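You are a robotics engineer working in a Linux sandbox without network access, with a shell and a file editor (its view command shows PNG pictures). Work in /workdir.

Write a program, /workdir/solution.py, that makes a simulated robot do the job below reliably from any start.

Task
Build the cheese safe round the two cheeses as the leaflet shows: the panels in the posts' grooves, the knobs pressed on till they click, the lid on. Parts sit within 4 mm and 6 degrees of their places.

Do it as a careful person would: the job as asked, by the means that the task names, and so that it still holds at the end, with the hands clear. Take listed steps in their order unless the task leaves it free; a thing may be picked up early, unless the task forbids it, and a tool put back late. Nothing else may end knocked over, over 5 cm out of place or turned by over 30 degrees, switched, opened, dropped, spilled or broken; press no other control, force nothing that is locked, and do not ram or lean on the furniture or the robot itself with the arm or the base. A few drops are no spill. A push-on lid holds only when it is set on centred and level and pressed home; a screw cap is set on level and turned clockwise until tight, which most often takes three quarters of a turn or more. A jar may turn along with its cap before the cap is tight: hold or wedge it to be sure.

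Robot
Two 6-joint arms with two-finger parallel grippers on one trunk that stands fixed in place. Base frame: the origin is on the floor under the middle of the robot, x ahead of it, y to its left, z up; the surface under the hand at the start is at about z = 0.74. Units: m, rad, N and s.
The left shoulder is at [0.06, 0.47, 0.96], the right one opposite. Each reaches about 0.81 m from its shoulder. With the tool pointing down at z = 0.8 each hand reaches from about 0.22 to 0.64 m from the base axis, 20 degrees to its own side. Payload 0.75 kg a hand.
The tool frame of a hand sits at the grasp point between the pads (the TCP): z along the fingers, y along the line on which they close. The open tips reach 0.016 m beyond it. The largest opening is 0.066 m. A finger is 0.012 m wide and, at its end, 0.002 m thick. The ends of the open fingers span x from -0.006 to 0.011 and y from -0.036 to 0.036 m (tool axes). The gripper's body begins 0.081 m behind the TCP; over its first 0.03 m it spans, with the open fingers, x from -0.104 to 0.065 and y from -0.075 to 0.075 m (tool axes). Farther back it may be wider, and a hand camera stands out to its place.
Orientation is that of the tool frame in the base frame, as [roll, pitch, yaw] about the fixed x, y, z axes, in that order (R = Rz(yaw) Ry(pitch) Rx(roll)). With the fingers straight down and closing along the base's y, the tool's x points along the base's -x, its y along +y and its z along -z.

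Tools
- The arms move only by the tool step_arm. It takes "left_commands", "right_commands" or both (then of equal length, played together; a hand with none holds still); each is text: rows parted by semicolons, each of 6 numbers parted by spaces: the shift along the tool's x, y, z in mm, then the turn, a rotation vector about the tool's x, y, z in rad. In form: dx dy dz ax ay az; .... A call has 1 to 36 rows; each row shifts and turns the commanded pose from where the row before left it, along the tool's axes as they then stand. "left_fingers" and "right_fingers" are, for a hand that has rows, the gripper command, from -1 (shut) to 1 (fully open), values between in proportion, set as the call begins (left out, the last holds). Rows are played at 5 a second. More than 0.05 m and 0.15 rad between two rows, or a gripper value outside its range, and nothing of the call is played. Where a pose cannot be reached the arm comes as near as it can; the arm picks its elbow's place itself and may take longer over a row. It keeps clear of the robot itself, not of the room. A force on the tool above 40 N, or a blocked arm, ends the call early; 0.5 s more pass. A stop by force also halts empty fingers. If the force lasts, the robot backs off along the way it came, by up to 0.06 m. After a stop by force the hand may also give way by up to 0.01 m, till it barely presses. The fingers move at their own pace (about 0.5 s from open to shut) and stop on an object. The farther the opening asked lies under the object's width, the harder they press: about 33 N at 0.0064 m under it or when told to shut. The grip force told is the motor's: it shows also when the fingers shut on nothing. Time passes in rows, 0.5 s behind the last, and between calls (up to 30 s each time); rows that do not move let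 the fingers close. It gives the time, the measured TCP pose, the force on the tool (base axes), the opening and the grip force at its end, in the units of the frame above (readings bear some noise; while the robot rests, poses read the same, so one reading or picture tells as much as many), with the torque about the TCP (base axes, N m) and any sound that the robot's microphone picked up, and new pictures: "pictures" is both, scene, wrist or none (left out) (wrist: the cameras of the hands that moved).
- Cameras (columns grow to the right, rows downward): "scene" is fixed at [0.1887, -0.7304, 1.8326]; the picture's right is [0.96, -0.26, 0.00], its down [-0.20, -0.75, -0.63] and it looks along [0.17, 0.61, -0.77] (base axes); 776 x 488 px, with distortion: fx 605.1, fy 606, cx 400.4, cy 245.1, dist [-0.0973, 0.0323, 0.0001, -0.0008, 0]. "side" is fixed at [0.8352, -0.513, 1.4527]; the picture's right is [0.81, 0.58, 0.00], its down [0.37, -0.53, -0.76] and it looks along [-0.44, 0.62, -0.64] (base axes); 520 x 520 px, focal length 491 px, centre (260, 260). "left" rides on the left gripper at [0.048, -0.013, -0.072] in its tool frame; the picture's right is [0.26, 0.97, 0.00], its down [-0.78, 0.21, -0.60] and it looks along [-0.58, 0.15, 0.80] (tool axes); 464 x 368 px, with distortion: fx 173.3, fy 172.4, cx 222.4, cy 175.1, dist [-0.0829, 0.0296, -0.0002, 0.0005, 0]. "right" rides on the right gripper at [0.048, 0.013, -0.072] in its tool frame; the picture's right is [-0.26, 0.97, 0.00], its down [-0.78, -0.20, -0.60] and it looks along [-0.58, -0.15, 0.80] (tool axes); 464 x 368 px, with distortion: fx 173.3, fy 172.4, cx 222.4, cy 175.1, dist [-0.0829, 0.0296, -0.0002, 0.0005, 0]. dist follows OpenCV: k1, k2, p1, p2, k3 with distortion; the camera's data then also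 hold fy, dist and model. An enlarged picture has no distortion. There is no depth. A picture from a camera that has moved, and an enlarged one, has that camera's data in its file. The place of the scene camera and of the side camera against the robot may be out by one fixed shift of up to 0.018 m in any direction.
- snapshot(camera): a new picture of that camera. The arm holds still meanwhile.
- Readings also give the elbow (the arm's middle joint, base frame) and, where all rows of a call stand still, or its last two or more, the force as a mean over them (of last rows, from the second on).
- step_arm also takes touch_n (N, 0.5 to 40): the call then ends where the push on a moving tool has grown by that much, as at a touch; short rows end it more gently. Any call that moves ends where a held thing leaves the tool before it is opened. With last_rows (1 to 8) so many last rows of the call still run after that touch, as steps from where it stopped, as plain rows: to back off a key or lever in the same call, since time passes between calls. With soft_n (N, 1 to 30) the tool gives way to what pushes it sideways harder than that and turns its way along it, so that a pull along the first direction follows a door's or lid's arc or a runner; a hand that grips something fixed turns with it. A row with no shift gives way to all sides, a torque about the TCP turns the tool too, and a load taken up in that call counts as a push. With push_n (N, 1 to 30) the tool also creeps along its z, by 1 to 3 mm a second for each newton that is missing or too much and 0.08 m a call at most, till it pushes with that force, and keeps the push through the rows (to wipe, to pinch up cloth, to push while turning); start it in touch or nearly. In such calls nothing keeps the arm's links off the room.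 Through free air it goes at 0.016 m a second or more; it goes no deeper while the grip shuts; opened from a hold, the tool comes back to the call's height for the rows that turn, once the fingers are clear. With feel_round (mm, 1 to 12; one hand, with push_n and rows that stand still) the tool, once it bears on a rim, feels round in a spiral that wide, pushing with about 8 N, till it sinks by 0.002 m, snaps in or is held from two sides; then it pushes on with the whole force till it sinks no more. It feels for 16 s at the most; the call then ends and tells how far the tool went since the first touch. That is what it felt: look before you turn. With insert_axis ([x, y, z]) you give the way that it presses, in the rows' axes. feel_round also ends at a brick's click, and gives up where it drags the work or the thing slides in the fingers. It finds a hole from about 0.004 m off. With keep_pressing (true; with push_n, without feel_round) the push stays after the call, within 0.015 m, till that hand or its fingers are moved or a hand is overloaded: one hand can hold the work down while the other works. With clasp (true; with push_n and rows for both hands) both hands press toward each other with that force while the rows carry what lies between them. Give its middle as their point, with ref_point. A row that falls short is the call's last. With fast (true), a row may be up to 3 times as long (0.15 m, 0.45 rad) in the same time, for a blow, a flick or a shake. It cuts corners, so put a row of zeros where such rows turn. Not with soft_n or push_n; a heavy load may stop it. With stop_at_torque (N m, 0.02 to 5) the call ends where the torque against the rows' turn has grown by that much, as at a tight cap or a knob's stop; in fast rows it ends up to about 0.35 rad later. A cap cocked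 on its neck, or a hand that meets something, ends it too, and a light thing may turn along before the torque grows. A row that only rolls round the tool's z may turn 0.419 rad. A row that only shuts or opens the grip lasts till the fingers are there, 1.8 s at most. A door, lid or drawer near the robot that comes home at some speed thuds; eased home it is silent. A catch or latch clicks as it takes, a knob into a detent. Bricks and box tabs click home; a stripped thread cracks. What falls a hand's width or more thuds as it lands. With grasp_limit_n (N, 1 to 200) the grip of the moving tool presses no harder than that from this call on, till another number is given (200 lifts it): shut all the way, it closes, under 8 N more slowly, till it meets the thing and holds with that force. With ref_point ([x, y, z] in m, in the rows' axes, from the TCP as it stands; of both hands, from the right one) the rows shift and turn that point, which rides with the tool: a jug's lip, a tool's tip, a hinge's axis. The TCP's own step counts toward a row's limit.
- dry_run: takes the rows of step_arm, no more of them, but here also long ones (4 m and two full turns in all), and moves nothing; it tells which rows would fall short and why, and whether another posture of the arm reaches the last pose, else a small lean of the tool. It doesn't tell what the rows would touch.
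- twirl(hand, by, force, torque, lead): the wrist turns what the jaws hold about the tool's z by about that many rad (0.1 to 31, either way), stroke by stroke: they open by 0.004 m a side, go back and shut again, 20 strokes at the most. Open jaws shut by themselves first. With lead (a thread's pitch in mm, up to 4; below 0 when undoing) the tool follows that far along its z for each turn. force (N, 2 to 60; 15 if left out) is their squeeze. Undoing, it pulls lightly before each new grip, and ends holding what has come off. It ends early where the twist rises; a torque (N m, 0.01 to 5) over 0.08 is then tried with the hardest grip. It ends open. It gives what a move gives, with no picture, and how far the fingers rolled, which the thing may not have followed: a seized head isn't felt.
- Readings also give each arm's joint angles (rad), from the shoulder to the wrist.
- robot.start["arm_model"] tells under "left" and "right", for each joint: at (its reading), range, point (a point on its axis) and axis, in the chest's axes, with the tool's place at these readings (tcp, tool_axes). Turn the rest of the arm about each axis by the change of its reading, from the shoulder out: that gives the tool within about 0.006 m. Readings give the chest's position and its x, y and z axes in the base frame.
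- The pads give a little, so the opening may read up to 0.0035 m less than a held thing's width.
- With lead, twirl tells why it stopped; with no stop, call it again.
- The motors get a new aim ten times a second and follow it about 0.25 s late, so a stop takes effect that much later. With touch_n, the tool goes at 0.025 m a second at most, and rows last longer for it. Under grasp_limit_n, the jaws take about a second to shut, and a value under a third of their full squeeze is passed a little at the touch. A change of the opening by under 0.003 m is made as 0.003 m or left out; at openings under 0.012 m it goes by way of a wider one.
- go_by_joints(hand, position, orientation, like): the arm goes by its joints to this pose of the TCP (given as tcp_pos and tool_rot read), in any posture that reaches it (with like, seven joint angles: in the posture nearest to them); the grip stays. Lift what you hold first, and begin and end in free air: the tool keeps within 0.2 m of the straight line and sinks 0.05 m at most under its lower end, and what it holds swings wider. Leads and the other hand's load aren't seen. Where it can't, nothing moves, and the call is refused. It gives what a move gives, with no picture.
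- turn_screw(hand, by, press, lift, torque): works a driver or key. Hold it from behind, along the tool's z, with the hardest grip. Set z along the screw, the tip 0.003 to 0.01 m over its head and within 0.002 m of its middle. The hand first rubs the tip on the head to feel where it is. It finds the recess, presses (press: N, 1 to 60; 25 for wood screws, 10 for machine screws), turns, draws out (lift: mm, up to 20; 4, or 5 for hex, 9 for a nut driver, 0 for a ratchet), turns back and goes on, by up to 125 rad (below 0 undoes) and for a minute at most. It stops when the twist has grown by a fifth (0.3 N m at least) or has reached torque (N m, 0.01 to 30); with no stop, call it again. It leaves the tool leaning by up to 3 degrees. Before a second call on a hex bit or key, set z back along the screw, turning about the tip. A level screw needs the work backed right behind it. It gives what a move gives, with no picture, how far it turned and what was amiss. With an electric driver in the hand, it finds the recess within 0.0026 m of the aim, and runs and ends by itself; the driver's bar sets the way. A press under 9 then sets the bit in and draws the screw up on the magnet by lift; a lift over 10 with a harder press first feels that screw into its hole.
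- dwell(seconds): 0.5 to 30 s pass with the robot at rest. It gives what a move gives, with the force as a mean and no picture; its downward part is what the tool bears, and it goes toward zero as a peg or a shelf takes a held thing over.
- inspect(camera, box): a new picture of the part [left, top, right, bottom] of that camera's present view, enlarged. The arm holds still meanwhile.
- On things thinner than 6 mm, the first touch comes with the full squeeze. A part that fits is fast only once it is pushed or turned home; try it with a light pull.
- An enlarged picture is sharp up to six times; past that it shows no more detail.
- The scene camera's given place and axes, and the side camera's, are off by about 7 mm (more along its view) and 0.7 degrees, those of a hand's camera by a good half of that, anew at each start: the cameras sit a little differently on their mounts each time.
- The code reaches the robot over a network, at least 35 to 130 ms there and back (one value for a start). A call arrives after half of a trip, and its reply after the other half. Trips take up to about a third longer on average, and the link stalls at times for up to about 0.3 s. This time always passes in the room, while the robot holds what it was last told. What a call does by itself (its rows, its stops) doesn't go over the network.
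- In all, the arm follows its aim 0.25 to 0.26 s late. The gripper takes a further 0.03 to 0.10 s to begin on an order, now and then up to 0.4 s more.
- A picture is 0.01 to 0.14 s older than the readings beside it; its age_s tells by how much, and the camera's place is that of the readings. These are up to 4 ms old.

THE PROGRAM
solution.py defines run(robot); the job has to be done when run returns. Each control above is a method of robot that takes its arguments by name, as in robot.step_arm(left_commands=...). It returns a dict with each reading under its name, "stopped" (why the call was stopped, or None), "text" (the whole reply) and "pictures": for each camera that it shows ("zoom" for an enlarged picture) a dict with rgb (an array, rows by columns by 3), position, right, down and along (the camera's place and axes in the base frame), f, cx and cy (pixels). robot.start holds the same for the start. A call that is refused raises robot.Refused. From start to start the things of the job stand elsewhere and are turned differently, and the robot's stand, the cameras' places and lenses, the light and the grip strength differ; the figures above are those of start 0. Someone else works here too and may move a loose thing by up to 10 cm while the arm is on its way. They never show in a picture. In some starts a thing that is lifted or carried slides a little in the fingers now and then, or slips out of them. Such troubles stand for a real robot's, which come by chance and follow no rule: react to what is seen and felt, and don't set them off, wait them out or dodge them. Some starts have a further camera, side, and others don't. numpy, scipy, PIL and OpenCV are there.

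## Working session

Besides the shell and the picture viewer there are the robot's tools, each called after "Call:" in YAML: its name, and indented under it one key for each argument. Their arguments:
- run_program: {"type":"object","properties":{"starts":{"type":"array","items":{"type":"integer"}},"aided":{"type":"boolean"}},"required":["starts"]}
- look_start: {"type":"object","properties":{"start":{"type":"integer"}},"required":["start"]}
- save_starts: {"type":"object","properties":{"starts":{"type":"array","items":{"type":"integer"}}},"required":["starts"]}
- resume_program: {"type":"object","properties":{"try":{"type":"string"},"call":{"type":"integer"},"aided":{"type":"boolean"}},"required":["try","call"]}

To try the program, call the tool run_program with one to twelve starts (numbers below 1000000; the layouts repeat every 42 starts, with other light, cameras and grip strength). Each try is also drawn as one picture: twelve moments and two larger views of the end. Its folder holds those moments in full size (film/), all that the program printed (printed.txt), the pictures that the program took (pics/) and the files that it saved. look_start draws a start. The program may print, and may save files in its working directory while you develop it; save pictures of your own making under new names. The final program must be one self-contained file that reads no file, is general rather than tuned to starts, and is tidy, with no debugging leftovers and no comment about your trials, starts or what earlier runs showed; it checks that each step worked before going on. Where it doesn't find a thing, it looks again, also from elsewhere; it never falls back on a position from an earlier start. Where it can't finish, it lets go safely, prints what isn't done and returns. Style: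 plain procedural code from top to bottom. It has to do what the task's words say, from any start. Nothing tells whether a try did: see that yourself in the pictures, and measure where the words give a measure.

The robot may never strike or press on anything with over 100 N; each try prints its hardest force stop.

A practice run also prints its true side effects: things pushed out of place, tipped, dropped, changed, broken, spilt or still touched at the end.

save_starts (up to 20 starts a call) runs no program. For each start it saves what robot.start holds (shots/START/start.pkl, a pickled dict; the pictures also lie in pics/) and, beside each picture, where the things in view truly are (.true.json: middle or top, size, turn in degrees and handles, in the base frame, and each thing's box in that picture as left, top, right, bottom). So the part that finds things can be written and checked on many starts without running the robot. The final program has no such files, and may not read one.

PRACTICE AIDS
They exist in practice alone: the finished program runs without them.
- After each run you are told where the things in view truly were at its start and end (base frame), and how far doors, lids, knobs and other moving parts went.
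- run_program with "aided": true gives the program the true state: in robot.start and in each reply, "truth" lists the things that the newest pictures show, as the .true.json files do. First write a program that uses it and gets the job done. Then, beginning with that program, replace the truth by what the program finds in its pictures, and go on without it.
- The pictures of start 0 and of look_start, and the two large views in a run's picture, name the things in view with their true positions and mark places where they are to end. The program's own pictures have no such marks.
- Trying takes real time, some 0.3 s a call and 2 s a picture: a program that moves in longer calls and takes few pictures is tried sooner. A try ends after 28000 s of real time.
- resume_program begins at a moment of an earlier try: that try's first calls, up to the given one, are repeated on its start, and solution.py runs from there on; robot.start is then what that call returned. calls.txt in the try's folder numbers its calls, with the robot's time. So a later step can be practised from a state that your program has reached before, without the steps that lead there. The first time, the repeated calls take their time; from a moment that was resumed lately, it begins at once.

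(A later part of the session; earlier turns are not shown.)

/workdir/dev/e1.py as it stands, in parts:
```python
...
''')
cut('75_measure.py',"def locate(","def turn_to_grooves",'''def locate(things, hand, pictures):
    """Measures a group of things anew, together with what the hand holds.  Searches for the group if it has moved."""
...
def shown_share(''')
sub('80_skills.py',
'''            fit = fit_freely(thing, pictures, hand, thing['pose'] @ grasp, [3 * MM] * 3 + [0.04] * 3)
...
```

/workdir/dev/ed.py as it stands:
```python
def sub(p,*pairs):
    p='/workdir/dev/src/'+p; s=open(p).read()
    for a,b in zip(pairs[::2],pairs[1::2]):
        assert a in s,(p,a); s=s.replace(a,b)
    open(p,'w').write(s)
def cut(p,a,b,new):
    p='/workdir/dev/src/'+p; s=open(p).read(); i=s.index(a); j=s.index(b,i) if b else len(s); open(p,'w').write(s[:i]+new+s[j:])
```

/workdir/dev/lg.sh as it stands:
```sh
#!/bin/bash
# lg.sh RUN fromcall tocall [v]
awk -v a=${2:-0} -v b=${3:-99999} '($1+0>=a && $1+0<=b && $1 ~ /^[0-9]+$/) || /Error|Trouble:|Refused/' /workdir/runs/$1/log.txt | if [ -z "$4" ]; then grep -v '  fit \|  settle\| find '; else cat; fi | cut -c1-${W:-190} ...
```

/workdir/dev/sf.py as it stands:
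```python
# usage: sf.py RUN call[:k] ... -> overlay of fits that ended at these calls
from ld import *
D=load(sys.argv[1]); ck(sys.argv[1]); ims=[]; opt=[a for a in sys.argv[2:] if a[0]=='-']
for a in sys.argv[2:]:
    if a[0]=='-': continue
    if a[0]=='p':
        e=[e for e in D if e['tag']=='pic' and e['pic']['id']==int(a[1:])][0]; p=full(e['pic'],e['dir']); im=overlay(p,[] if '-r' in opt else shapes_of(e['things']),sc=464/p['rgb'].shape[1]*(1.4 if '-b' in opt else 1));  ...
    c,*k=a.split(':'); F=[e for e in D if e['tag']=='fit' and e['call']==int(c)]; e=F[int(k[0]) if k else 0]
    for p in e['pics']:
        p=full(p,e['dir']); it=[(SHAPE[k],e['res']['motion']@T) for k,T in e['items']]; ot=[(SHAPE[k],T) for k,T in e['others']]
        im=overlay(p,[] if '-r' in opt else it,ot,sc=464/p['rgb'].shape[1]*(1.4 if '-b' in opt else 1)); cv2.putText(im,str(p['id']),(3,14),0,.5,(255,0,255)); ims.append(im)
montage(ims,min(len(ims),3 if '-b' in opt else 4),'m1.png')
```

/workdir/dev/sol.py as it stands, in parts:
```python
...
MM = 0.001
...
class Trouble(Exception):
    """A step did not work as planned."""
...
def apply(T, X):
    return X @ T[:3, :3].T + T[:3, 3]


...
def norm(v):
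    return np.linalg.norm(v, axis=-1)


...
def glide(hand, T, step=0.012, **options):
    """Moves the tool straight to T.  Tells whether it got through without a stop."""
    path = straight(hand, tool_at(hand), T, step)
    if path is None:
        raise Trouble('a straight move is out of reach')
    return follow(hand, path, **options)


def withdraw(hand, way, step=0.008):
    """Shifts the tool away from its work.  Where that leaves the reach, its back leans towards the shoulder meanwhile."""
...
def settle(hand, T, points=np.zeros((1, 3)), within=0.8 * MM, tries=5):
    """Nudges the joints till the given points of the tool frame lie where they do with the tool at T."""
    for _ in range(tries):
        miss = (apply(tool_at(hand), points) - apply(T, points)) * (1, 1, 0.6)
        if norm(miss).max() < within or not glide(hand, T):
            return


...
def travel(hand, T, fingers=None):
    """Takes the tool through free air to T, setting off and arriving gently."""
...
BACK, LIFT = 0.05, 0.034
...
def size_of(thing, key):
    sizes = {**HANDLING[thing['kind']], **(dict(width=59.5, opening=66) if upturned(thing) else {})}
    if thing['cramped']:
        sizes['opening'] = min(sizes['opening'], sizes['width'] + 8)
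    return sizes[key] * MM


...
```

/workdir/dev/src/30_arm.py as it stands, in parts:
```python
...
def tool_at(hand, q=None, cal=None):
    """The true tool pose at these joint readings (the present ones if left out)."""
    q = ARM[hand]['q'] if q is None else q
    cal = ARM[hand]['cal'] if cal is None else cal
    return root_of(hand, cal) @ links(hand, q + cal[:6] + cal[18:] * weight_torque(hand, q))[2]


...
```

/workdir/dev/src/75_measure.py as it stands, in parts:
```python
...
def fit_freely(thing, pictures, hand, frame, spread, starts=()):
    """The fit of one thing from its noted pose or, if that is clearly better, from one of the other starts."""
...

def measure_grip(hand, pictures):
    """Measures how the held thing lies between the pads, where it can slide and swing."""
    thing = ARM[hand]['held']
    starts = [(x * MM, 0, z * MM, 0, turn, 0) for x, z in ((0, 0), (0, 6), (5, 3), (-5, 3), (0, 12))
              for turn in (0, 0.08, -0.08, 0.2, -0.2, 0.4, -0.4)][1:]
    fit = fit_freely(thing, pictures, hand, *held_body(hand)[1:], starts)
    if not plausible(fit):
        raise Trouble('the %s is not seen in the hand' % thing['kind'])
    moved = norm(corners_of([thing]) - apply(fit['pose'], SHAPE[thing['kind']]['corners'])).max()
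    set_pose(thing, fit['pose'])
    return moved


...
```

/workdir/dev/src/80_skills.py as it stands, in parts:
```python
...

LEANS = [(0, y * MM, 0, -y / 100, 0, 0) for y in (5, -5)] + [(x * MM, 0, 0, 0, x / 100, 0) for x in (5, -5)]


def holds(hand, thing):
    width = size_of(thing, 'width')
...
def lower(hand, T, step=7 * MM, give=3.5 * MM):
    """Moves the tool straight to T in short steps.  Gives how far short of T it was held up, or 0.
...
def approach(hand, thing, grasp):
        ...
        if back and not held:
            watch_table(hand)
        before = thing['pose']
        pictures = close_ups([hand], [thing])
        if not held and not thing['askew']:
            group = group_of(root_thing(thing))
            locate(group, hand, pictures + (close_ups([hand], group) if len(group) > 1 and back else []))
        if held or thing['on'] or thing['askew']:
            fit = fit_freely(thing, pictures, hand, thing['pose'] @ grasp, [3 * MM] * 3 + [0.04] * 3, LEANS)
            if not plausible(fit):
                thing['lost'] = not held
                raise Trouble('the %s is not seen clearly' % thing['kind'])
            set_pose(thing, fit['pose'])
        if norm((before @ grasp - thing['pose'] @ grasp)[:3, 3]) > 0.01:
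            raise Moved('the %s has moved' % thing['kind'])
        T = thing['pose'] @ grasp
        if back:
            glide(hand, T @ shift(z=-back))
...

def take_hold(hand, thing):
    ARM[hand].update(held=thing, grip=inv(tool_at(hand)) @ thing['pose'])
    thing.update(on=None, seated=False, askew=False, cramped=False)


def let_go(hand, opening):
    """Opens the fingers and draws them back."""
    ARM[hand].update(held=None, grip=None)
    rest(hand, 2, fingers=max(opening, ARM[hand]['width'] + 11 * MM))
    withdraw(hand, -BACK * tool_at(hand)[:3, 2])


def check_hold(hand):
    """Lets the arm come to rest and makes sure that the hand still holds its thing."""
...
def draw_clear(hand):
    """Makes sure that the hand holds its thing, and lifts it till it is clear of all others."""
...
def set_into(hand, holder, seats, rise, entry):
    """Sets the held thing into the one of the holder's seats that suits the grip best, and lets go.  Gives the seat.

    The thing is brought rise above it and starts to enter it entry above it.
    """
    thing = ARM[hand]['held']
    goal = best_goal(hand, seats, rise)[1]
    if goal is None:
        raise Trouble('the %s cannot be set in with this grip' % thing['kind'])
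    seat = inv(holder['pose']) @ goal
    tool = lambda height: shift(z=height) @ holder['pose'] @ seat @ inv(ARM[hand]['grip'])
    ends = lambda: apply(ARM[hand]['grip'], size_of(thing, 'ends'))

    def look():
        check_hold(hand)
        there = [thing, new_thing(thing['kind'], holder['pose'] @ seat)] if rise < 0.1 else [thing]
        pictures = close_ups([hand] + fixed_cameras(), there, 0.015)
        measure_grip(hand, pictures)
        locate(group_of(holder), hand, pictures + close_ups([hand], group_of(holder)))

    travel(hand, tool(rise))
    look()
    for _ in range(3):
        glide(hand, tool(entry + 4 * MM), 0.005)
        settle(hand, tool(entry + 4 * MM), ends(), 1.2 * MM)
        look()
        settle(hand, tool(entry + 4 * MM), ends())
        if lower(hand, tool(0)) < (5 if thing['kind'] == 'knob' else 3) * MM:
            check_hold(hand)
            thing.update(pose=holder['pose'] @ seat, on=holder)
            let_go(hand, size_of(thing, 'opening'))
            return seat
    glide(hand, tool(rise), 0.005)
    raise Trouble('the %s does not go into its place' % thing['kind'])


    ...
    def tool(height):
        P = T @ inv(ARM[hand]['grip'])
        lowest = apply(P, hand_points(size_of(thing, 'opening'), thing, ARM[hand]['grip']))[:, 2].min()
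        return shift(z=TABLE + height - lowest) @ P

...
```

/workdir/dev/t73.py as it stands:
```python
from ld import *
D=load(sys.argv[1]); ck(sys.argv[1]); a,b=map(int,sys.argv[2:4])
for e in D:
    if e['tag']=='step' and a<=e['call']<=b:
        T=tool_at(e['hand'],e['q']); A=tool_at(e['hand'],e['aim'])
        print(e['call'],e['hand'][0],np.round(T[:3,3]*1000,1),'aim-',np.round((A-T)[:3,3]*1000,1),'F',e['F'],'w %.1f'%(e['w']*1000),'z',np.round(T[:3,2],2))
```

```bash
cd /workdir/dev && python t73.py 033_start231 1084 1126; python sf.py 033_start231 1087 1098 p1099 p1126 p1127 p1128 p1129; grep -n "base\|trouble\|moved" ../runs/033_start231/printed.txt | head; ls ../runs/033_start231 | grep -v "^p[0-9]\|^ck"
```

```text
1084 l [ 416.7  490.8 1031.1] aim- [-2.8  3.1 11.1] F [11.5, -1.4, 3.0] w 4.7 z [ 0.02  0.24 -0.97]
1089 l [ 415.9  494.4 1011.9] aim- [ 0.3  0.5 -1.2] F [0.8, 0.0, 7.4] w 4.7 z [ 0.02  0.24 -0.97]
1090 l [ 415.9  494.7 1009.7] aim- [-0.1 -1.  -0.5] F [1.7, 1.3, 7.5] w 4.7 z [ 0.02  0.24 -0.97]
1091 l [ 415.7  494.3 1009.1] aim- [ 1.1 -1.4  2.4] F [-6.1, 1.9, -0.8] w 4.7 z [ 0.02  0.24 -0.97]
1092 l [ 414.3  494.3 1009.1] aim- [ 2.2 -1.9  3.9] F [-8.4, 2.0, -1.3] w 4.7 z [ 0.01  0.24 -0.97]
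1093 l [ 415.   493.4 1010. ] aim- [ 2.8 -1.6  4.5] F [-9.0, 2.1, -3.1] w 4.7 z [ 0.01  0.24 -0.97]
1094 l [ 415.3  493.2 1010.1] aim- [-1.1 -0.1 10.9] F [9.7, 0.5, 1.6] w 4.7 z [ 0.01  0.24 -0.97]
1095 l [ 415.3  493.2 1010.1] aim- [-1.1 -0.1 10.9] F [9.4, 0.2, 2.4] w 4.7 z [ 0.01  0.24 -0.97]
1100 l [ 416.3  490.8 1009.7] aim- [-1.3 -0.1  0. ] F [0.7, 1.1, 5.7] w 4.7 z [ 0.02  0.47 -0.88]
1101 l [ 415.3  490.6 1009.3] aim- [ 1.1 -0.5  2.2] F [-4.8, 3.2, 1.5] w 4.7 z [ 0.02  0.48 -0.88]
1102 l [ 415.6  491.3 1007.9] aim- [ 2.8 -1.2  3. ] F [-7.6, 2.3, 0.0] w 4.7 z [ 0.01  0.47 -0.88]
1103 l [ 415.9  490.5 1008.3] aim- [ 0.8 -0.5 14.2] F [2.4, -0.5, -4.0] w 4.7 z [ 0.02  0.47 -0.88]
1104 l [ 416.   492.1 1003.2] aim- [ 0.6 -1.9 -1.6] F [1.0, 0.7, 7.1] w 4.7 z [ 0.02  0.47 -0.88]
1105 l [415.5 492.8 997.3] aim- [ 0.8 -3.3 -2.6] F [1.8, 2.0, 7.1] w 4.7 z [ 0.02  0.48 -0.88]
1106 l [415.8 492.8 990.1] aim- [ 0.5 -3.3 -2.1] F [1.1, 2.3, 7.8] w 4.7 z [ 0.02  0.48 -0.88]
1107 l [416.7 492.8 984.2] aim- [-0.4 -3.2 -2.8] F [1.3, 1.9, 7.6] w 4.7 z [ 0.02  0.47 -0.88]
1108 l [415.9 492.9 976.6] aim- [ 0.4 -3.4 -1.8] F [2.3, 2.3, 6.6] w 4.7 z [ 0.02  0.47 -0.88]
1109 l [416.4 492.7 969.9] aim- [-0.1 -3.2 -1.7] F [1.1, 2.8, 6.5] w 4.7 z [ 0.02  0.47 -0.88]
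1110 l [415.3 493.  963.6] aim- [ 0.9 -3.5 -2.1] F [2.3, 2.1, 7.3] w 4.7 z [ 0.02  0.47 -0.88]
1111 l [416.5 492.7 956.6] aim- [-0.2 -3.2 -1.6] F [0.9, 2.3, 6.6] w 4.7 z [ 0.02  0.47 -0.88]
1112 l [415.8 492.7 949.6] aim- [ 0.4 -3.2 -1.2] F [1.6, 1.7, 6.0] w 4.7 z [ 0.02  0.47 -0.88]
1113 l [416.6 492.9 943.5] aim- [-0.2 -2.8 -1.5] F [1.5, 2.3, 6.3] w 4.7 z [ 0.02  0.47 -0.88]
1114 l [416.8 492.8 935.7] aim- [-0.4 -2.8 -0.3] F [1.7, 2.3, 6.0] w 4.7 z [ 0.02  0.47 -0.88]
1115 l [416.6 492.7 930.3] aim- [-0.2 -2.7 -1.4] F [0.9, 3.0, 6.8] w 4.7 z [ 0.02  0.47 -0.88]
1116 l [415.8 492.6 922.2] aim- [ 0.6 -2.5  0.1] F [0.2, 2.8, 6.1] w 4.7 z [ 0.01  0.47 -0.88]
1117 l [415.7 492.8 916.2] aim- [ 0.7 -2.7 -0.6] F [1.4, 2.6, 6.0] w 4.7 z [ 0.01  0.47 -0.88]
1118 l [416.  492.5 909.5] aim- [ 0.4 -2.5 -0.5] F [0.8, 2.4, 6.9] w 4.7 z [ 0.01  0.47 -0.88]
1119 l [415.4 492.2 902.6] aim- [ 1.  -2.2 -0.2] F [1.8, 2.9, 5.2] w 4.7 z [ 0.01  0.47 -0.88]
1120 l [415.6 492.2 896.1] aim- [ 0.8 -2.2 -0.2] F [2.6, 1.0, 5.5] w 4.7 z [ 0.01  0.47 -0.88]
1121 l [415.5 491.9 889.3] aim- [ 0.8 -1.9 -0.1] F [1.8, 1.1, 4.5] w 4.7 z [ 0.02  0.47 -0.88]
1122 l [415.4 491.9 889.2] aim- [ 0.9 -1.9 -0. ] F [2.0, 1.0, 4.9] w 4.7 z [ 0.02  0.47 -0.88]
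1123 l [415.1 490.6 888.1] aim- [ 1.2 -0.6  1.1] F [-2.3, 0.3, 3.6] w 21.9 z [ 0.02  0.47 -0.88]
1124 l [412.7 466.9 931.3] aim- [ 4.1 -1.3 14.9] F [0.9, 0.3, -7.0] w 21.9 z [ 0.01  0.47 -0.88]
1125 l [412.7 466.9 931.4] aim- [ 4.1 -1.3 14.8] F [0.5, 0.9, -6.0] w 21.9 z [ 0.01  0.47 -0.88]
calls.txt
dump.pkl
film
film.png
log.txt
pics
printed.txt
solution.py
```

View /workdir/dev/m1.png

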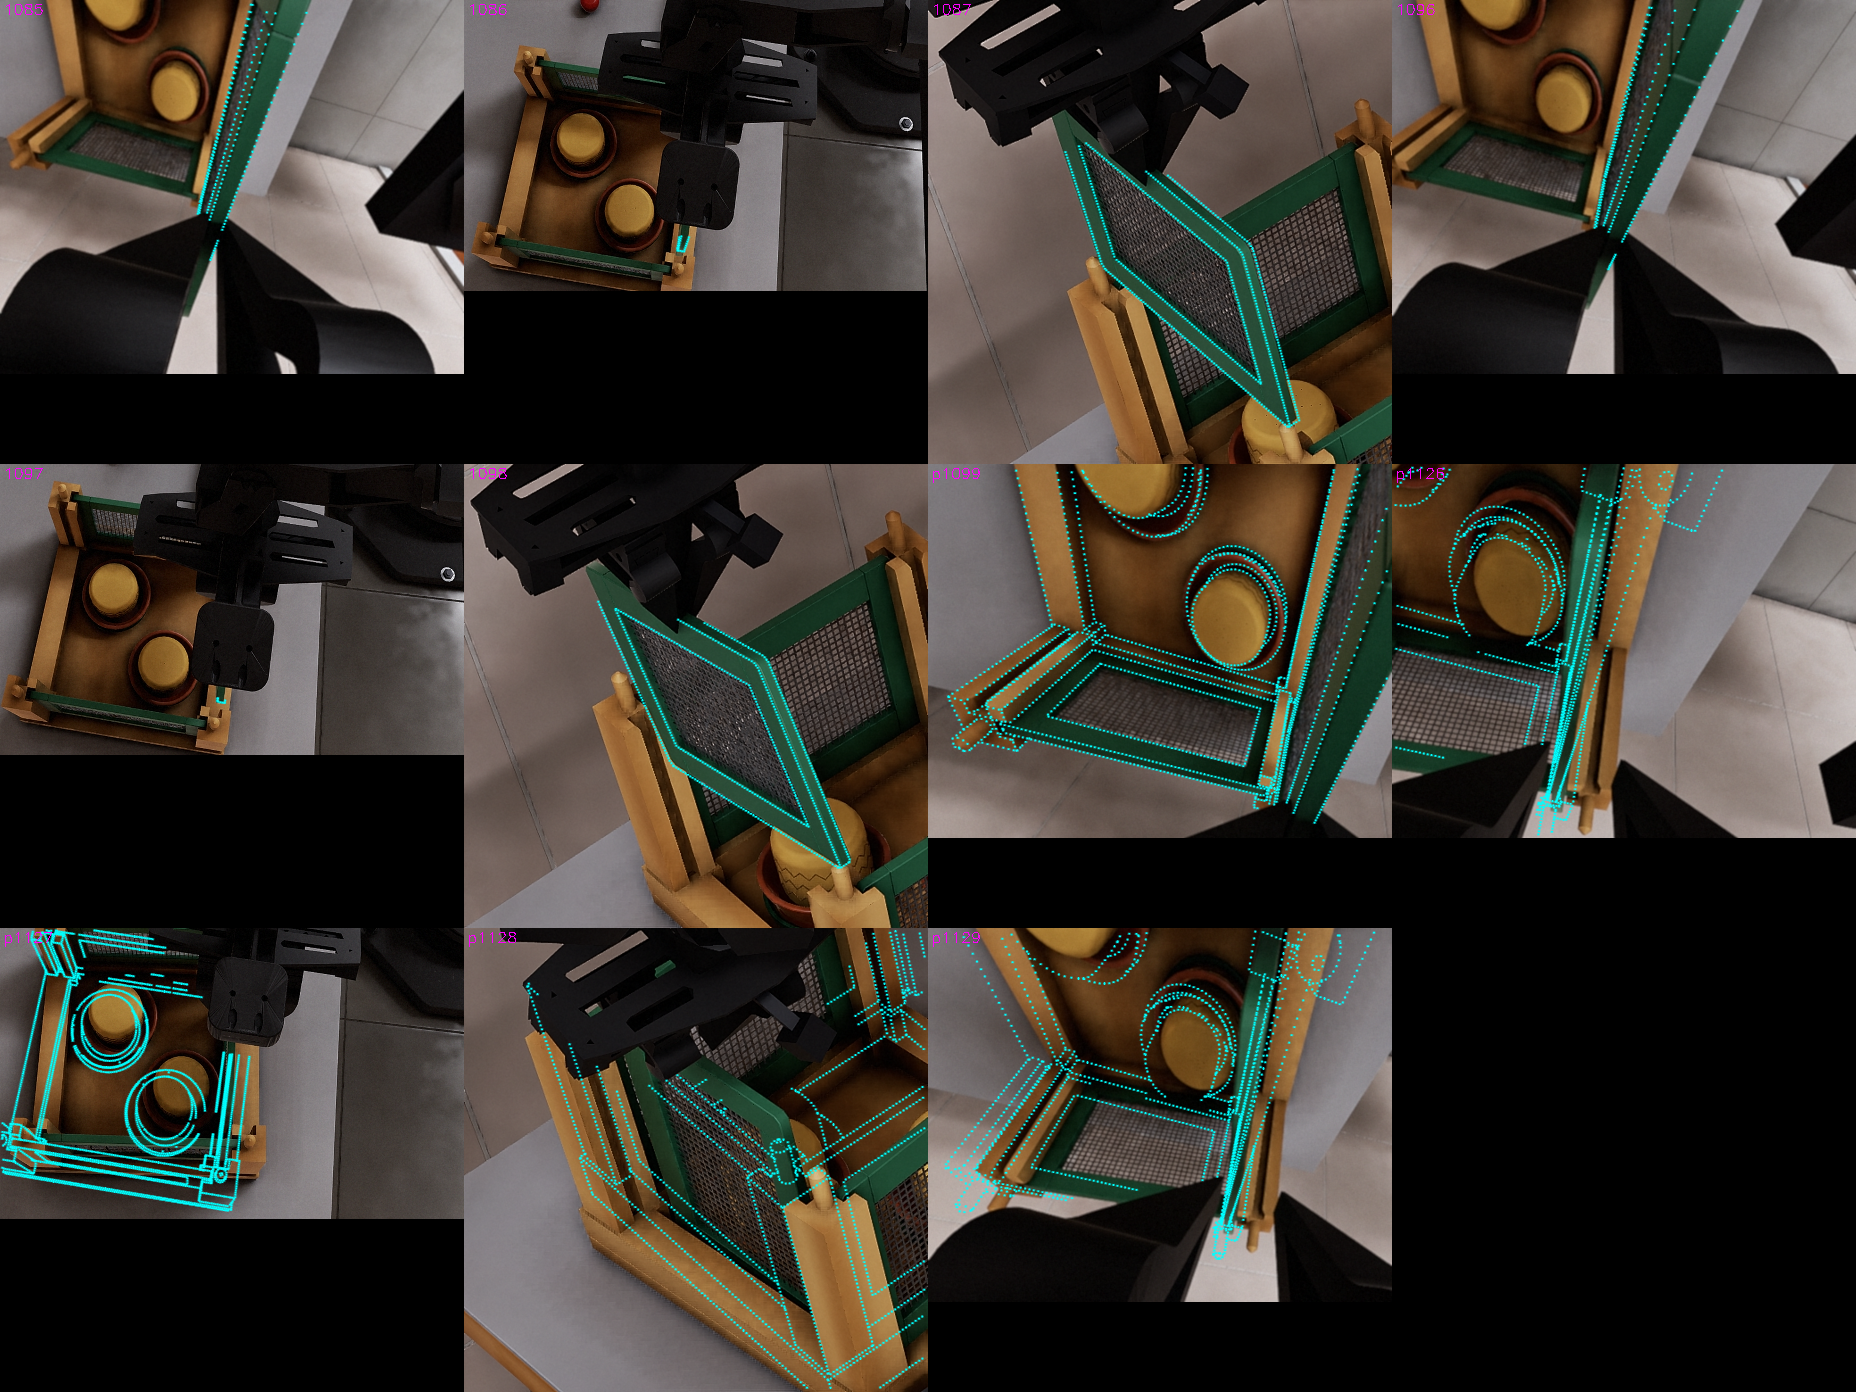

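```bash
cd /workdir/dev && python - <<'EOF'
from ed import *
cut('80_skills.py',"    travel(hand, tool(rise))\n    look()","    glide(hand, tool(rise), 0.005)\n    raise","""    height = rise
    travel(hand, tool(height))
    for _ in range(6):
        look()
        if norm(apply(tool_at(hand), ends()) - apply(tool(height), ends())).max() > 5.5 * MM:
            height = rise
            draw_clear(hand)
        elif height == rise:
            height = entry + 4 * MM
        else:
            settle(hand, tool(height), ends())
            if lower(hand, tool(0)) < (5 if thing['kind'] == 'knob' else 3) * MM:
                check_hold(hand)
                thing.update(pose=holder['pose'] @ seat, on=holder)
                let_go(hand, size_of(thing, 'opening'))
                return seat
        glide(hand, tool(height), 0.005)
        settle(hand, tool(height), ends(), 1.2 * MM)
""")
sub('80_skills.py',"    The thing is brought rise above it and starts to enter it entry above it.\n","    The thing is brought rise above it, where all large corrections are made, and starts to enter it entry above it.\n",
"""            fit = fit_freely(thing, pictures, hand, thing['pose'] @ grasp, [3 * MM] * 3 + [0.04] * 3, LEANS)
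""","""            fit = fit_for_taking(thing, pictures, hand, grasp)
""",
"LEANS = [(0, y * MM, 0, -y / 100, 0, 0) for y in (5, -5)] + [(x * MM, 0, 0, 0, x / 100, 0) for x in (5, -5)]\n\n\n","",
"""    take_hold(hand, thing)
    withdraw(hand, (0, 0, LIFT), 0.005)
    draw_clear(hand)
""","""    before, start = dict(thing), tool_at(hand)
    take_hold(hand, thing)
    withdraw(hand, (0, 0, LIFT), 0.005)
    if before['on'] and tool_at(hand)[2, 3] < start[2, 3] + LIFT / 2:
        glide(hand, start, 0.005, learn=False)
        let_go(hand, size_of(thing, 'opening'))
        thing.update(before, failed=thing['failed'] + [grasp])
        raise Trouble('the %s sticks' % thing['kind'])
    draw_clear(hand)
""")
sub('75_measure.py',"def measure_grip(","""def fit_for_taking(thing, pictures, hand, grasp):
    \"\"\"The fit of a thing that may lean.  A panel in its rack is seen nearly edge on, so its foot is kept in the slot.\"\"\"
    if thing['on'] and thing['on']['kind'] == 'panel_rack':
        starts = [(0, 0, z * MM, lean, 0, 0) for z, lean in ((-3, 0), (3, 0), (0, 0.05), (0, -0.05))]
        return fit_freely(thing, pictures, hand, thing['pose'], [3 * MM, 0.8 * MM, 3 * MM, 0.03, 0.02, 0.012], starts)
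    starts = [(x * MM, y * MM, 0, -y / 100, x / 100, 0) for x, y in ((0, 5), (0, -5), (5, 0), (-5, 0))]
    return fit_freely(thing, pictures, hand, thing['pose'] @ grasp, [3 * MM] * 3 + [0.04] * 3, starts)


def measure_grip(""")
EOF
sed -n '/^def take_readings/,/^def /p' src/30_arm.py; grep -n -A14 "^SIZES\|^def size_of" src/*.py | cut -d- -f3- | head -40; cd ..; W=260 bash dev/lg.sh 033_start230 884 900 | cut -c1-330; W=150 bash dev/ov.sh '033_start229' | grep -v "make_out\|is built"
```

```text
def take_readings(reply):
    """Notes a reply.  The coarse joint readings are refined with the tool pose; held things move along."""
    LINK['reply'] = reply
    LINK['heard'] += str(reply.get('heard', ''))
    for hand in HANDS:
        q = np.delete(np.array(reply[hand + '_joint angles'], float), 2)
        points, axes, tool = joint_axes(hand, q)
        seen = read_tool(reply, hand)
        miss = np.r_[seen[:3, 3] - tool[:3, 3], untwist(seen @ inv(tool))[3:]]
        noise = np.repeat([0.15 * MM, 0.001], 3)
        J = np.c_[np.cross(axes, tool[:3, 3] - points), axes].T / noise[:, None]
        q += np.linalg.solve(J.T @ J + np.eye(6) / 0.0006 ** 2, J.T @ (miss / noise))
        ARM[hand].update(q=q, width=reply[hand + '_gripper_width'])
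        if ARM[hand]['held']:
            ARM[hand]['held']['pose'] = tool_at(hand) @ ARM[hand]['grip']
    return reply
src/70_plan.py:25:def size_of(thing, key):
    sizes = {**HANDLING[thing['kind']], **(dict(width=59.5, opening=66) if upturned(thing) else {})}
    if thing['cramped']:
        sizes['opening'] = min(sizes['opening'], sizes['width'] + 8)
    return sizes[key] * MM


def cheapest(options):
    """The option whose plan (its first item) costs least."""
    return min(options, key=lambda option: option[0][0])


def turns(n):
    return [pose(rz(2 * np.pi * k / n)) for k in range(n)]

 889 1105 lower 0.0 [-0.2 -0.1 -0.1 1. 1.3 2.9] F [-11.4 12.2 1.7]
 891 1107 closed 4.9 33.1
 892 1107 ! step_arm stopped in row 8 (left hand): the held thing left the tool; the commanded pose is now the measured one | stopped in row 8 (left hand): the held thing left the tool; the commanded pose is now the measured one
 894 1111 PRINT Trying again: the panel has slipped out of the hand.
 894 1111 ===== recover cpu 132 wall 1228
 898 1111 find_again panel
== 033_start229
 674 915 PRINT the cheese does not go into its place.
```

```bash
cd /workdir; sed -n 1,24p dev/src/70_plan.py; W=160 bash dev/lg.sh 033_start230 898 960 | grep -v settle; W=160 bash dev/lg.sh 033_start229 615 720 v| grep -v "fit knob\|fit lid\|fit frame\| n0 \|rack"; cd dev; python t73.py 033_start229 630 650
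```

```text
# ---------------------------------------------------------------- planning grasps
# Per kind, in mm: where the pads take it, how many like ways round it can be taken, its width there, the opening
# to come with, how far above its seat it starts to enter it, how high it is brought, and the points that enter.

PAD = shift(x=2.5 * MM, z=6 * MM)
BACK, LIFT = 0.05, 0.034
TILTS = [(a, 0) for a in (0, 15, -15, 30, -30, 42, -42, 52)] + [(a, 0.2) for a in (8, 22, 36, 47, 60)]
HANDLING = dict(
    base=dict(at=(0, 88.2, 23), ways=4, width=23, opening=40, entry=0, rise=3),
    saucer=dict(at=(0, 33.2, 19.5), ways=18, width=3.6, opening=15, entry=4, rise=34, ends=circle(30, 0, n=4)),
    cheese=dict(at=(0, 0, 31), ways=18, width=47.5, opening=66, entry=0, rise=38, ends=circle(22, 0, n=4)),
    post=dict(at=(0, 0, 100), ways=4, width=25.5, opening=40, entry=17, rise=34, ends=square(10, -17)),
    panel=dict(at=(0, 0, 106), ways=2, width=6, opening=22, entry=116, rise=152, ends=square(78, 0, half_y=3)),
    frame=dict(at=(0, 85, 12.5), ways=4, width=29.5, opening=46, entry=23, rise=40, ends=square(85, 0)),
    knob=dict(at=(0, 0, 16.5), ways=18, width=21, opening=38, entry=11, rise=30, ends=circle(8, 0, n=4)),
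    lid=dict(at=(0, 0, 29), ways=16, width=24, opening=42, entry=8, rise=42, ends=square(68, 0)))
SYMMETRY = dict(base=1, saucer=18, cheese=18, post=1, panel=2, frame=4, knob=18, lid=4)


def upturned(thing):
    """Whether it is a saucer that lies upside down; that is taken across its foot."""
    return thing['kind'] == 'saucer' and thing['askew'] and thing['pose'][2, 2] < -0.8


 898 1111 find_again panel
 922 1156 make_out False [445.6 -32.1 820.3] None
 933 1175 make_out False [474.2 -17.5 795.9] None
 944 1194 make_out False [444.9 -30.5 798.6] None
 619 864 fit cheese 1 [617, 618, 619] m0.89 s0.90 c0.86 n382 [-0.9 -0.2 0.2 3.9 2.3 1.5]
 619 864 grip moved 1.0 w 46.7
 619 864 set_into left
 619 864 ===== set cpu 119 wall 883
 624 873 fit cheese 1 [622, 623, 624] m0.90 s0.90 c0.96 n271 [-0. 0. -0.1 12.1 15.3 -1.7]
 624 873 grip moved 0.8 w 46.7
 625 873 fit base 4 [622, 623, 624, 625] m0.65 s0.71 c0.68 n2146 [ 0.3 0.1 -0.1 -0.6 -1. 0.4]
 625 873 fit cheese 1 [622, 623, 624, 625] m0.88 s0.89 c0.98 n408 [-0.2 0.1 0.1 8.5 10.9 6.3]
 631 881 settle [-1.6 -0.7 -0.7 2.5 -6. 12.1]
 635 882 fit cheese 1 [633, 634, 635] m0.86 s0.85 c0.89 n278 [ -0.2 0.1 0. -12.9 5.4 5.1]
 635 882 grip moved 0.6 w 46.7
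 636 882 fit base 4 [633, 634, 635, 636] m0.61 s0.72 c0.74 n1968 [ 0.3 -0.3 -0.8 -0.4 -0.4 0.4]
 636 882 fit cheese 1 [633, 634, 635, 636] m0.86 s0.84 c0.87 n400 [ 0.1 -0.1 -0.1 0.1 -1.9 1.8]
 641 888 settle [-1. 0.1 -0.7 -0.8 -4.3 -5.5]
 642 889 lower 5.2 [-2.7 -1. -4.5 4.4 -8.6 3.8] F [-2. 1.6 13.5]
 645 892 settle [-0.7 0.2 -0.8 2.5 0.4 -5.3]
 649 893 fit cheese 1 [647, 648, 649] m0.88 s0.86 c0.86 n291 [-0.2 0.1 -0.3 10.7 15.2 4.6]
 649 893 grip moved 0.9 w 46.7
 650 893 fit base 4 [647, 648, 649, 650] m0.63 s0.73 c0.76 n1948 [ 0.1 -0.2 -0.8 -0.9 -1.2 0. ]
 650 893 fit cheese 1 [647, 648, 649, 650] m0.86 s0.85 c0.87 n407 [-0. -0.1 -0.1 8.5 3.4 5.2]
 655 898 settle [-2. 0.2 0. 2.9 -0.3 1.6]
 656 900 lower 5.5 [ -4.3 -0.2 -3.6 9.2 -10.1 -1.5] F [ 0.6 0.2 18. ]
 662 905 settle [-0.6 -0.8 -0.8 0.8 -3.9 -6.3]
 666 906 fit cheese 1 [664, 665, 666] m0.86 s0.85 c0.86 n269 [-0.2 0.2 -0.4 10.4 27.5 -1.2]
 666 906 grip moved 1.4 w 46.7
 667 906 fit base 4 [664, 665, 666, 667] m0.61 s0.71 c0.72 n2008 [ 0.8 -0.4 -0.9 -0.6 -1.4 0.3]
 667 906 fit cheese 1 [664, 665, 666, 667] m0.84 s0.85 c0.87 n403 [-0. -0. -0.1 4.7 4.8 -2.8]
 672 912 settle [-1.4 -1.8 -0.8 3. -7.7 -6.9]
 673 913 lower 5.9 [-3.3 -1.7 -4.6 8.5 -9.2 -6.3] F [ 2.8 -1.5 17.3]
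 674 915 PRINT Trying again: the cheese does not go into its place.
 674 915 ===== recover cpu 123 wall 952
 679 916 fit base 4 [678] m0.80 s0.83 c0.74 n504 [0.1 0. 0.3 0.1 0.3 0.2]
 679 916 set_into left
 679 916 ===== set cpu 123 wall 955
 684 919 fit cheese 1 [682, 683, 684] m0.89 s0.90 c0.95 n287 [ 0. 0. -0.1 13.8 16.9 0.9]
 684 919 grip moved 0.8 w 46.7
 685 919 fit base 4 [682, 683, 684, 685] m0.65 s0.70 c0.66 n2173 [-0.3 0.3 -0.1 -0.8 -0.8 -0.1]
 685 919 fit cheese 1 [682, 683, 684, 685] m0.87 s0.89 c0.97 n411 [-0.2 0.1 0.1 5.4 12.3 -1.9]
 686 922 settle [-0. 0.4 -1.2 3.4 0.8 8. ]
 690 923 fit cheese 1 [688, 689, 690] m0.83 s0.84 c0.79 n321 [ -0. 0. -0.2 -11.3 -4.1 1.3]
 690 923 grip moved 0.5 w 46.7
 691 923 fit base 4 [688, 689, 690, 691] m0.64 s0.72 c0.69 n1995 [ 0.2 -0.4 -0.7 -0.6 -1.6 -0.8]
 691 923 fit cheese 1 [688, 689, 690, 691] m0.83 s0.84 c0.79 n439 [ -0.1 -0. -0.1 -6.7 12.9 -11.3]
 696 928 settle [-2. -0.1 -0.6 3.1 -5.1 -0.2]
 697 930 lower 5.4 [-3.4 0. -4.2 3.4 -6.5 -3.4] F [-1.4 1.4 14.7]
 700 932 settle [-1. -0.1 -0.9 -0.8 -2.7 -6.6]
 704 933 fit cheese 1 [702, 703, 704] m0.83 s0.84 c0.79 n326 [-0.1 0. -0.1 -0.2 19.3 -2.3]
 704 933 grip moved 0.8 w 46.7
 705 933 fit base 4 [702, 703, 704, 705] m0.65 s0.72 c0.69 n2010 [ 0.8 -0.1 -1. -1.3 -1.8 0.5]
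 705 933 fit cheese 1 [702, 703, 704, 705] m0.83 s0.84 c0.81 n427 [-0. -0. -0.1 2.5 7.5 7.9]
 710 939 settle [-1.6 -0.5 -0.6 0.3 -5. -3. ]
 711 940 lower 5.8 [-3.6 -0.5 -4.4 3.6 -7.6 0.5] F [ 1.7 1.1 16.2]
 714 943 settle [-0.6 0.2 -1.3 -3. -1.9 1.4]
 718 944 fit cheese 1 [716, 717, 718] m0.82 s0.84 c0.72 n346 [-0.3 0.2 -0.3 15.7 32.6 2.6]
 718 944 grip moved 1.5 w 47.0
 719 944 fit base 4 [716, 717, 718, 719] m0.65 s0.72 c0.68 n1979 [ 0.4 -0.4 -0.8 -1.6 -2.1 0.3]
 719 944 fit cheese 1 [716, 717, 718, 719] m0.82 s0.84 c0.76 n460 [ 0.1 -0.1 -0. -0.8 -3.8 11.7]
630 l [506.7 428.6 797.7] aim- [-1.2 -4.9 -4.3] F [-3.1, 2.4, 12.2] w 46.7 z [ 0.25  0.17 -0.95]
631 l [507.3 428.3 797.7] aim- [-2.9 -5.1 -5.4] F [2.9, 1.3, 15.8] w 46.7 z [ 0.25  0.16 -0.95]
632 l [507.4 427.9 797.9] aim- [-3.  -4.7 -5.6] F [2.8, 1.8, 15.1] w 46.7 z [ 0.25  0.16 -0.95]
637 l [507.8 428.6 796.7] aim- [-4.2 -0.3 -6.7] F [2.8, -1.7, 17.0] w 46.7 z [ 0.26  0.15 -0.96]
638 l [507.7 428.5 796.8] aim- [-5.9 -0.5 -7.8] F [5.1, -1.2, 17.4] w 46.7 z [ 0.26  0.15 -0.95]
639 l [507.6 428.3 796.8] aim- [-7.5 -0.6 -8.8] F [-0.1, 0.5, 14.0] w 46.7 z [ 0.26  0.15 -0.95]
640 l [507.5 428.2 797. ] aim- [-9.  -0.7 -9.9] F [5.6, -0.2, 15.1] w 46.7 z [ 0.26  0.15 -0.95]
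641 l [506.6 428.6 796.8] aim- [ -9.6  -1.2 -10.8] F [2.4, 1.4, 13.5] w 46.7 z [ 0.26  0.16 -0.95]
642 l [507.6 427.8 796.9] aim- [-1.9 -3.4 -5. ] F [-2.0, 1.6, 13.5] w 46.7 z [ 0.26  0.15 -0.95]
643 l [507.4 427.8 796.8] aim- [-5.7  1.2 -6.6] F [1.2, -1.5, 10.0] w 46.7 z [ 0.26  0.15 -0.95]
644 l [507.2 428.  796.7] aim- [-7.1  1.6 -7.6] F [4.7, -1.2, 13.0] w 46.7 z [ 0.26  0.15 -0.95]
645 l [506.3 428.5 796.8] aim- [-7.5  1.4 -8.6] F [-0.6, 0.1, 12.9] w 46.7 z [ 0.25  0.15 -0.96]
646 l [506.  428.6 796.7] aim- [-7.2  1.3 -8.6] F [-0.5, 0.2, 13.9] w 46.7 z [ 0.25  0.15 -0.96]
```

```bash
cd /workdir; W=160 bash dev/lg.sh 033_start230 944 1130 | grep -v settle; W=160 bash dev/lg.sh 033_start229 720 760 ; cd dev; python sf.py 033_start229 650 -b; cp m1.png m2.png; python sf.py 033_start229 649 -b -r; python -c "
import cv2,numpy as np
a,b=cv2.imread('m2.png'),cv2.imread('m1.png'); cv2.imwrite('m1.png',np.vstack([a[:b.shape[0]],b]))"
```

```text
 944 1194 make_out False [444.9 -30.5 798.6] None
 975 1269 make_out False [446.8 -31.7 824.2] None
 986 1288 make_out False [441.5 -57.7 865.1] None
1017 1360 make_out False [446.1 -33.9 826.3] None
1028 1379 make_out False [439.5 -51.1 868.4] None
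1059 1456 make_out False [446.1 -33.6 802.4] None
1070 1475 make_out False [437.4 -44.6 871.7] None
1070 1475 PRINT Trying again: the panel is not found.
1070 1475 ===== recover cpu 209 wall 1519
1074 1475 find_again panel
1096 1513 make_out False [446.6 -34.2 820.7] None
1107 1532 make_out False [444.9 -30.5 798.6] None
 725 951 lower 5.2 [-3.4 -0.8 -3.9 3.6 -8. -1.8] F [-1.2 2.5 17.6]
 726 953 PRINT Trying again: the cheese does not go into its place.
 726 953 ===== recover cpu 127 wall 1008
 731 954 set_into left
 731 954 ===== set cpu 127 wall 1011
 736 958 grip moved 0.6 w 47.0
 743 963 grip moved 1.5 w 47.0
 750 970 lower 6.5 [-4.1 -1.5 -4.9 8.9 -6. -5.4] F [-3.2 -0.8 17.6]
 760 976 grip moved 2.6 w 47.0
```

View /workdir/dev/m1.png

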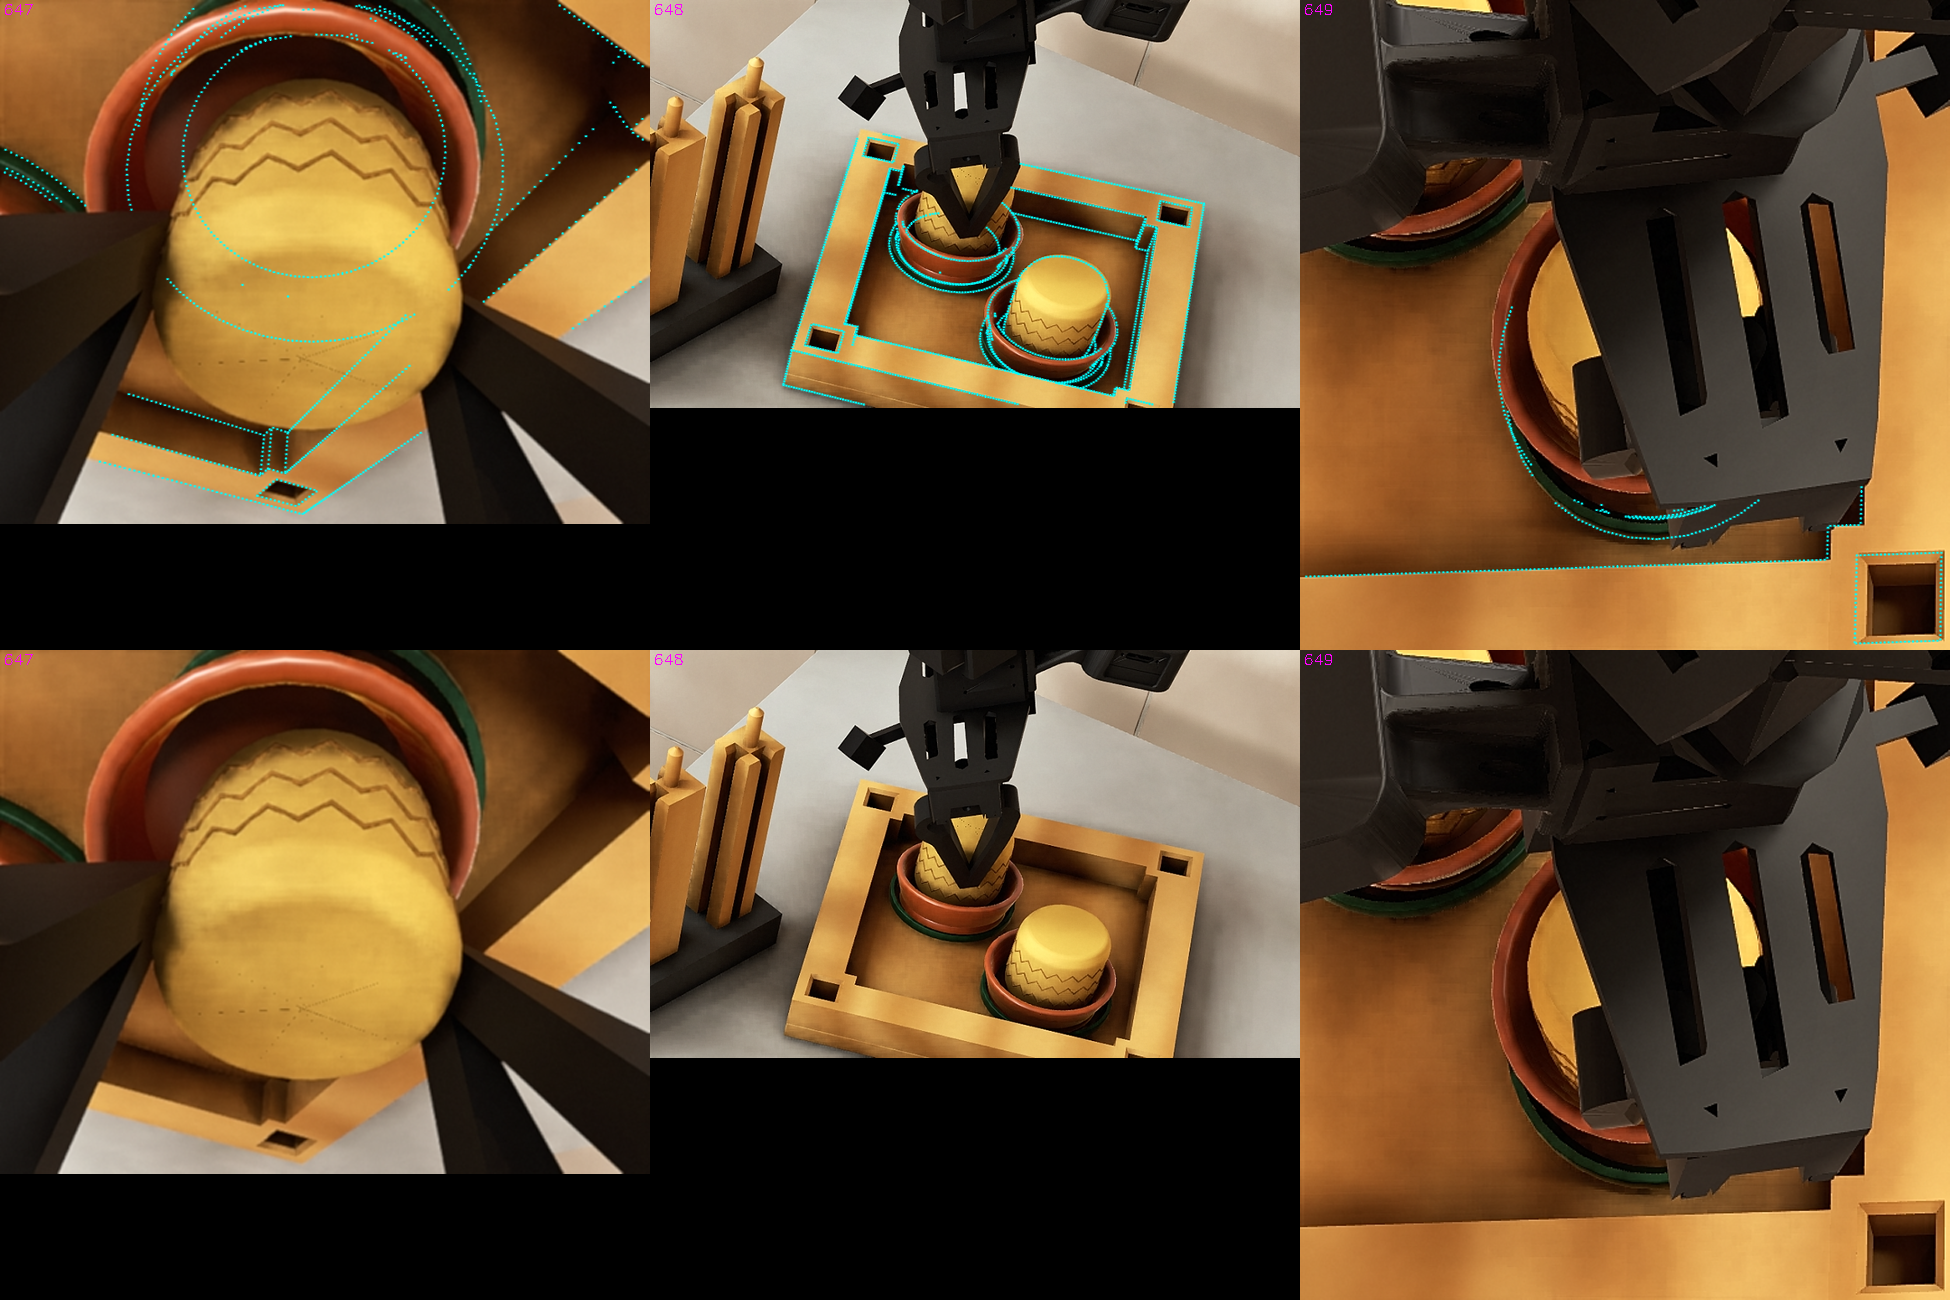

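```bash
cd /workdir; cat dev/ov.sh; grep -h "PRINT\|FOUND" runs/033_start229/log.txt runs/033_start230/log.txt | cut -c1-150; W=160 bash dev/lg.sh 033_start229 760 900 | grep -v "settle\|grip moved"; W=160 bash dev/lg.sh 033_start230 922 922 v | sort -k7 | tail -12
```

```text
#!/bin/bash
# ov.sh RUN... : overview of troubles
for r in "$@"; do for d in /workdir/runs/$r; do echo "== ${d##*/}"; grep -h "PRINT\|STOCK\|FOUND\|TESTDROP\|make_out\| ! " $d/log.txt | grep -v "heard: snap$\|test drop\|has slipped out\|PRINT.*was stopped" | sed 's/Trying again: //; s/; the commanded.*//; s/  */ /g' | awk '{k=$0; sub(/^ *[0-9]+ +[0-9]+/,"",k); if (k==l) next; l=k; print}' | cut -c1-${W:-150} | head -${N:-25}; done; done
 674  915 PRINT Trying again: the cheese does not go into its place.
 726  953 PRINT Trying again: the cheese does not go into its place.
 781  996 PRINT Trying again: the cheese does not go into its place.
 879 1118 PRINT Trying again: the cheese does not go into its place.
1876 2263 PRINT The cheese safe is built.
 894 1111 PRINT Trying again: the panel has slipped out of the hand.
1070 1475 PRINT Trying again: the panel is not found.
1191 1716   FOUND panel [459.7 -25.8 807.1] lean 12 askew True on None TRUE None
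1368 1912 PRINT Trying again: the panel_rack has moved.
1619 2184 PRINT The cheese safe is built.
 767 984 lower 6.1 [-4. -1.6 -4.3 6.7 -3. -6.5] F [-1.6 -0.1 15.7]
 780 994 lower 6.1 [ -4.7 -0.8 -3.9 4.9 -1.2 -18.6] F [-0.3 2. 17.1]
 781 996 PRINT Trying again: the cheese does not go into its place.
 781 996 ===== recover cpu 130 wall 1069
 786 997 put_away left
 797 1041 lower 0.0 [-0. -2.1 -1. 7.6 -0.2 2.5] F [-2.3 0.7 6.8]
 802 1046 ===== cheese cpu 181 wall 1177
 802 1046 approach left cheese [379. -12.3 740.6] tilt 15
 819 1064 lower 0.0 [ 1.7 0.4 2.2 -0.8 4.1 -1.9] F [-4.8 8.6 3.5]
 823 1068 closed 46.7 29.0
 828 1071 set_into left
 828 1071 ===== set cpu 183 wall 1195
 846 1091 lower 5.2 [-3.1 1.2 -4.1 -3.9 -7.7 -5.2] F [-2.6 0.6 12.7]
 861 1103 lower 4.8 [-2.6 1.5 -4.1 -6.8 -9.8 3.9] F [-2.5 1.1 13.7]
 878 1116 lower 4.8 [-1.9 1.6 -4.2 -2.8 -7.1 -0.6] F [-10. 2.5 15.7]
 879 1118 PRINT Trying again: the cheese does not go into its place.
 879 1118 ===== recover cpu 186 wall 1255
 884 1119 put_away left
 894 1159 lower 0.0 [-2.5 0.3 -1. -1.6 -5.4 -3.7] F [-7.2 2.8 4. ]
 899 1164 ===== cheese cpu 234 wall 1347
 899 1164 approach left cheese [576.7 259.4 741.4] tilt 0
 922 1156 fit panel 1 [914, 915, 916, 919, 922] m0.21 s0.43 c0.60 n1303 [-6.2 -0.2 3.9 9.1 -6.1 35.9]
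 922 1156 fit panel 1 [914, 915, 916, 919, 922] m0.22 s0.40 c0.57 n1427 [-8.9 1.2 0.6 28.9 0.9 28.5]
 922 1156 fit panel 1 [914, 915, 916, 919, 922] m0.24 s0.41 c0.56 n1319 [ 1.3 1. 2.5 68.5 -18.1 50.6]
 922 1156 fit panel 1 [914, 915, 916, 919, 922] m0.26 s0.46 c0.58 n1386 [-0.3 -1.2 -1. 21.1 50.2 11.5]
 922 1156 fit panel 1 [914, 915, 916, 919, 922] m0.29 s0.44 c0.55 n1472 [ 3.3 -0.4 -4.6 24.4 -44.7 28.1]
 922 1156 fit panel 1 [914, 915, 916, 919, 922] m0.32 s0.56 c0.61 n1384 [ 0.1 2.6 1.8 -24.1 204.1 31.1]
 922 1156 fit panel 1 [914, 915, 916, 919, 922] m0.34 s0.47 c0.54 n1549 [ -5.1 -0.6 -4.1 79.3 -62.3 58.2]
 922 1156 fit panel 1 [914, 915, 916, 919, 922] m0.34 s0.55 c0.60 n1349 [ -1.8 -2. 0.6 -20.4 15.2 -2.6]
 922 1156 fit panel 1 [914, 915, 916, 919, 922] m0.38 s0.59 c0.65 n1493 [ -2.5 -0.1 -13.4 37.6 33.1 11.5]
 922 1156 fit panel 1 [914, 915, 916, 919, 922] m0.87 s0.89 c0.96 n1108 [ 1.7 3.7 3.5 -41.6 -17.5 -2.4]
 922 1156 fit panel 1 [914, 915, 916, 919, 922] m0.87 s0.89 c0.96 n1109 [ 0.4 2.1 -2.4 -45.3 -0.6 -1.5]
 922 1156 fit panel 1 [914, 915, 916, 919, 922] m0.88 s0.89 c0.96 n1108 [ 1. -0.9 -19.3 -10.3 11.8 14.8]
```

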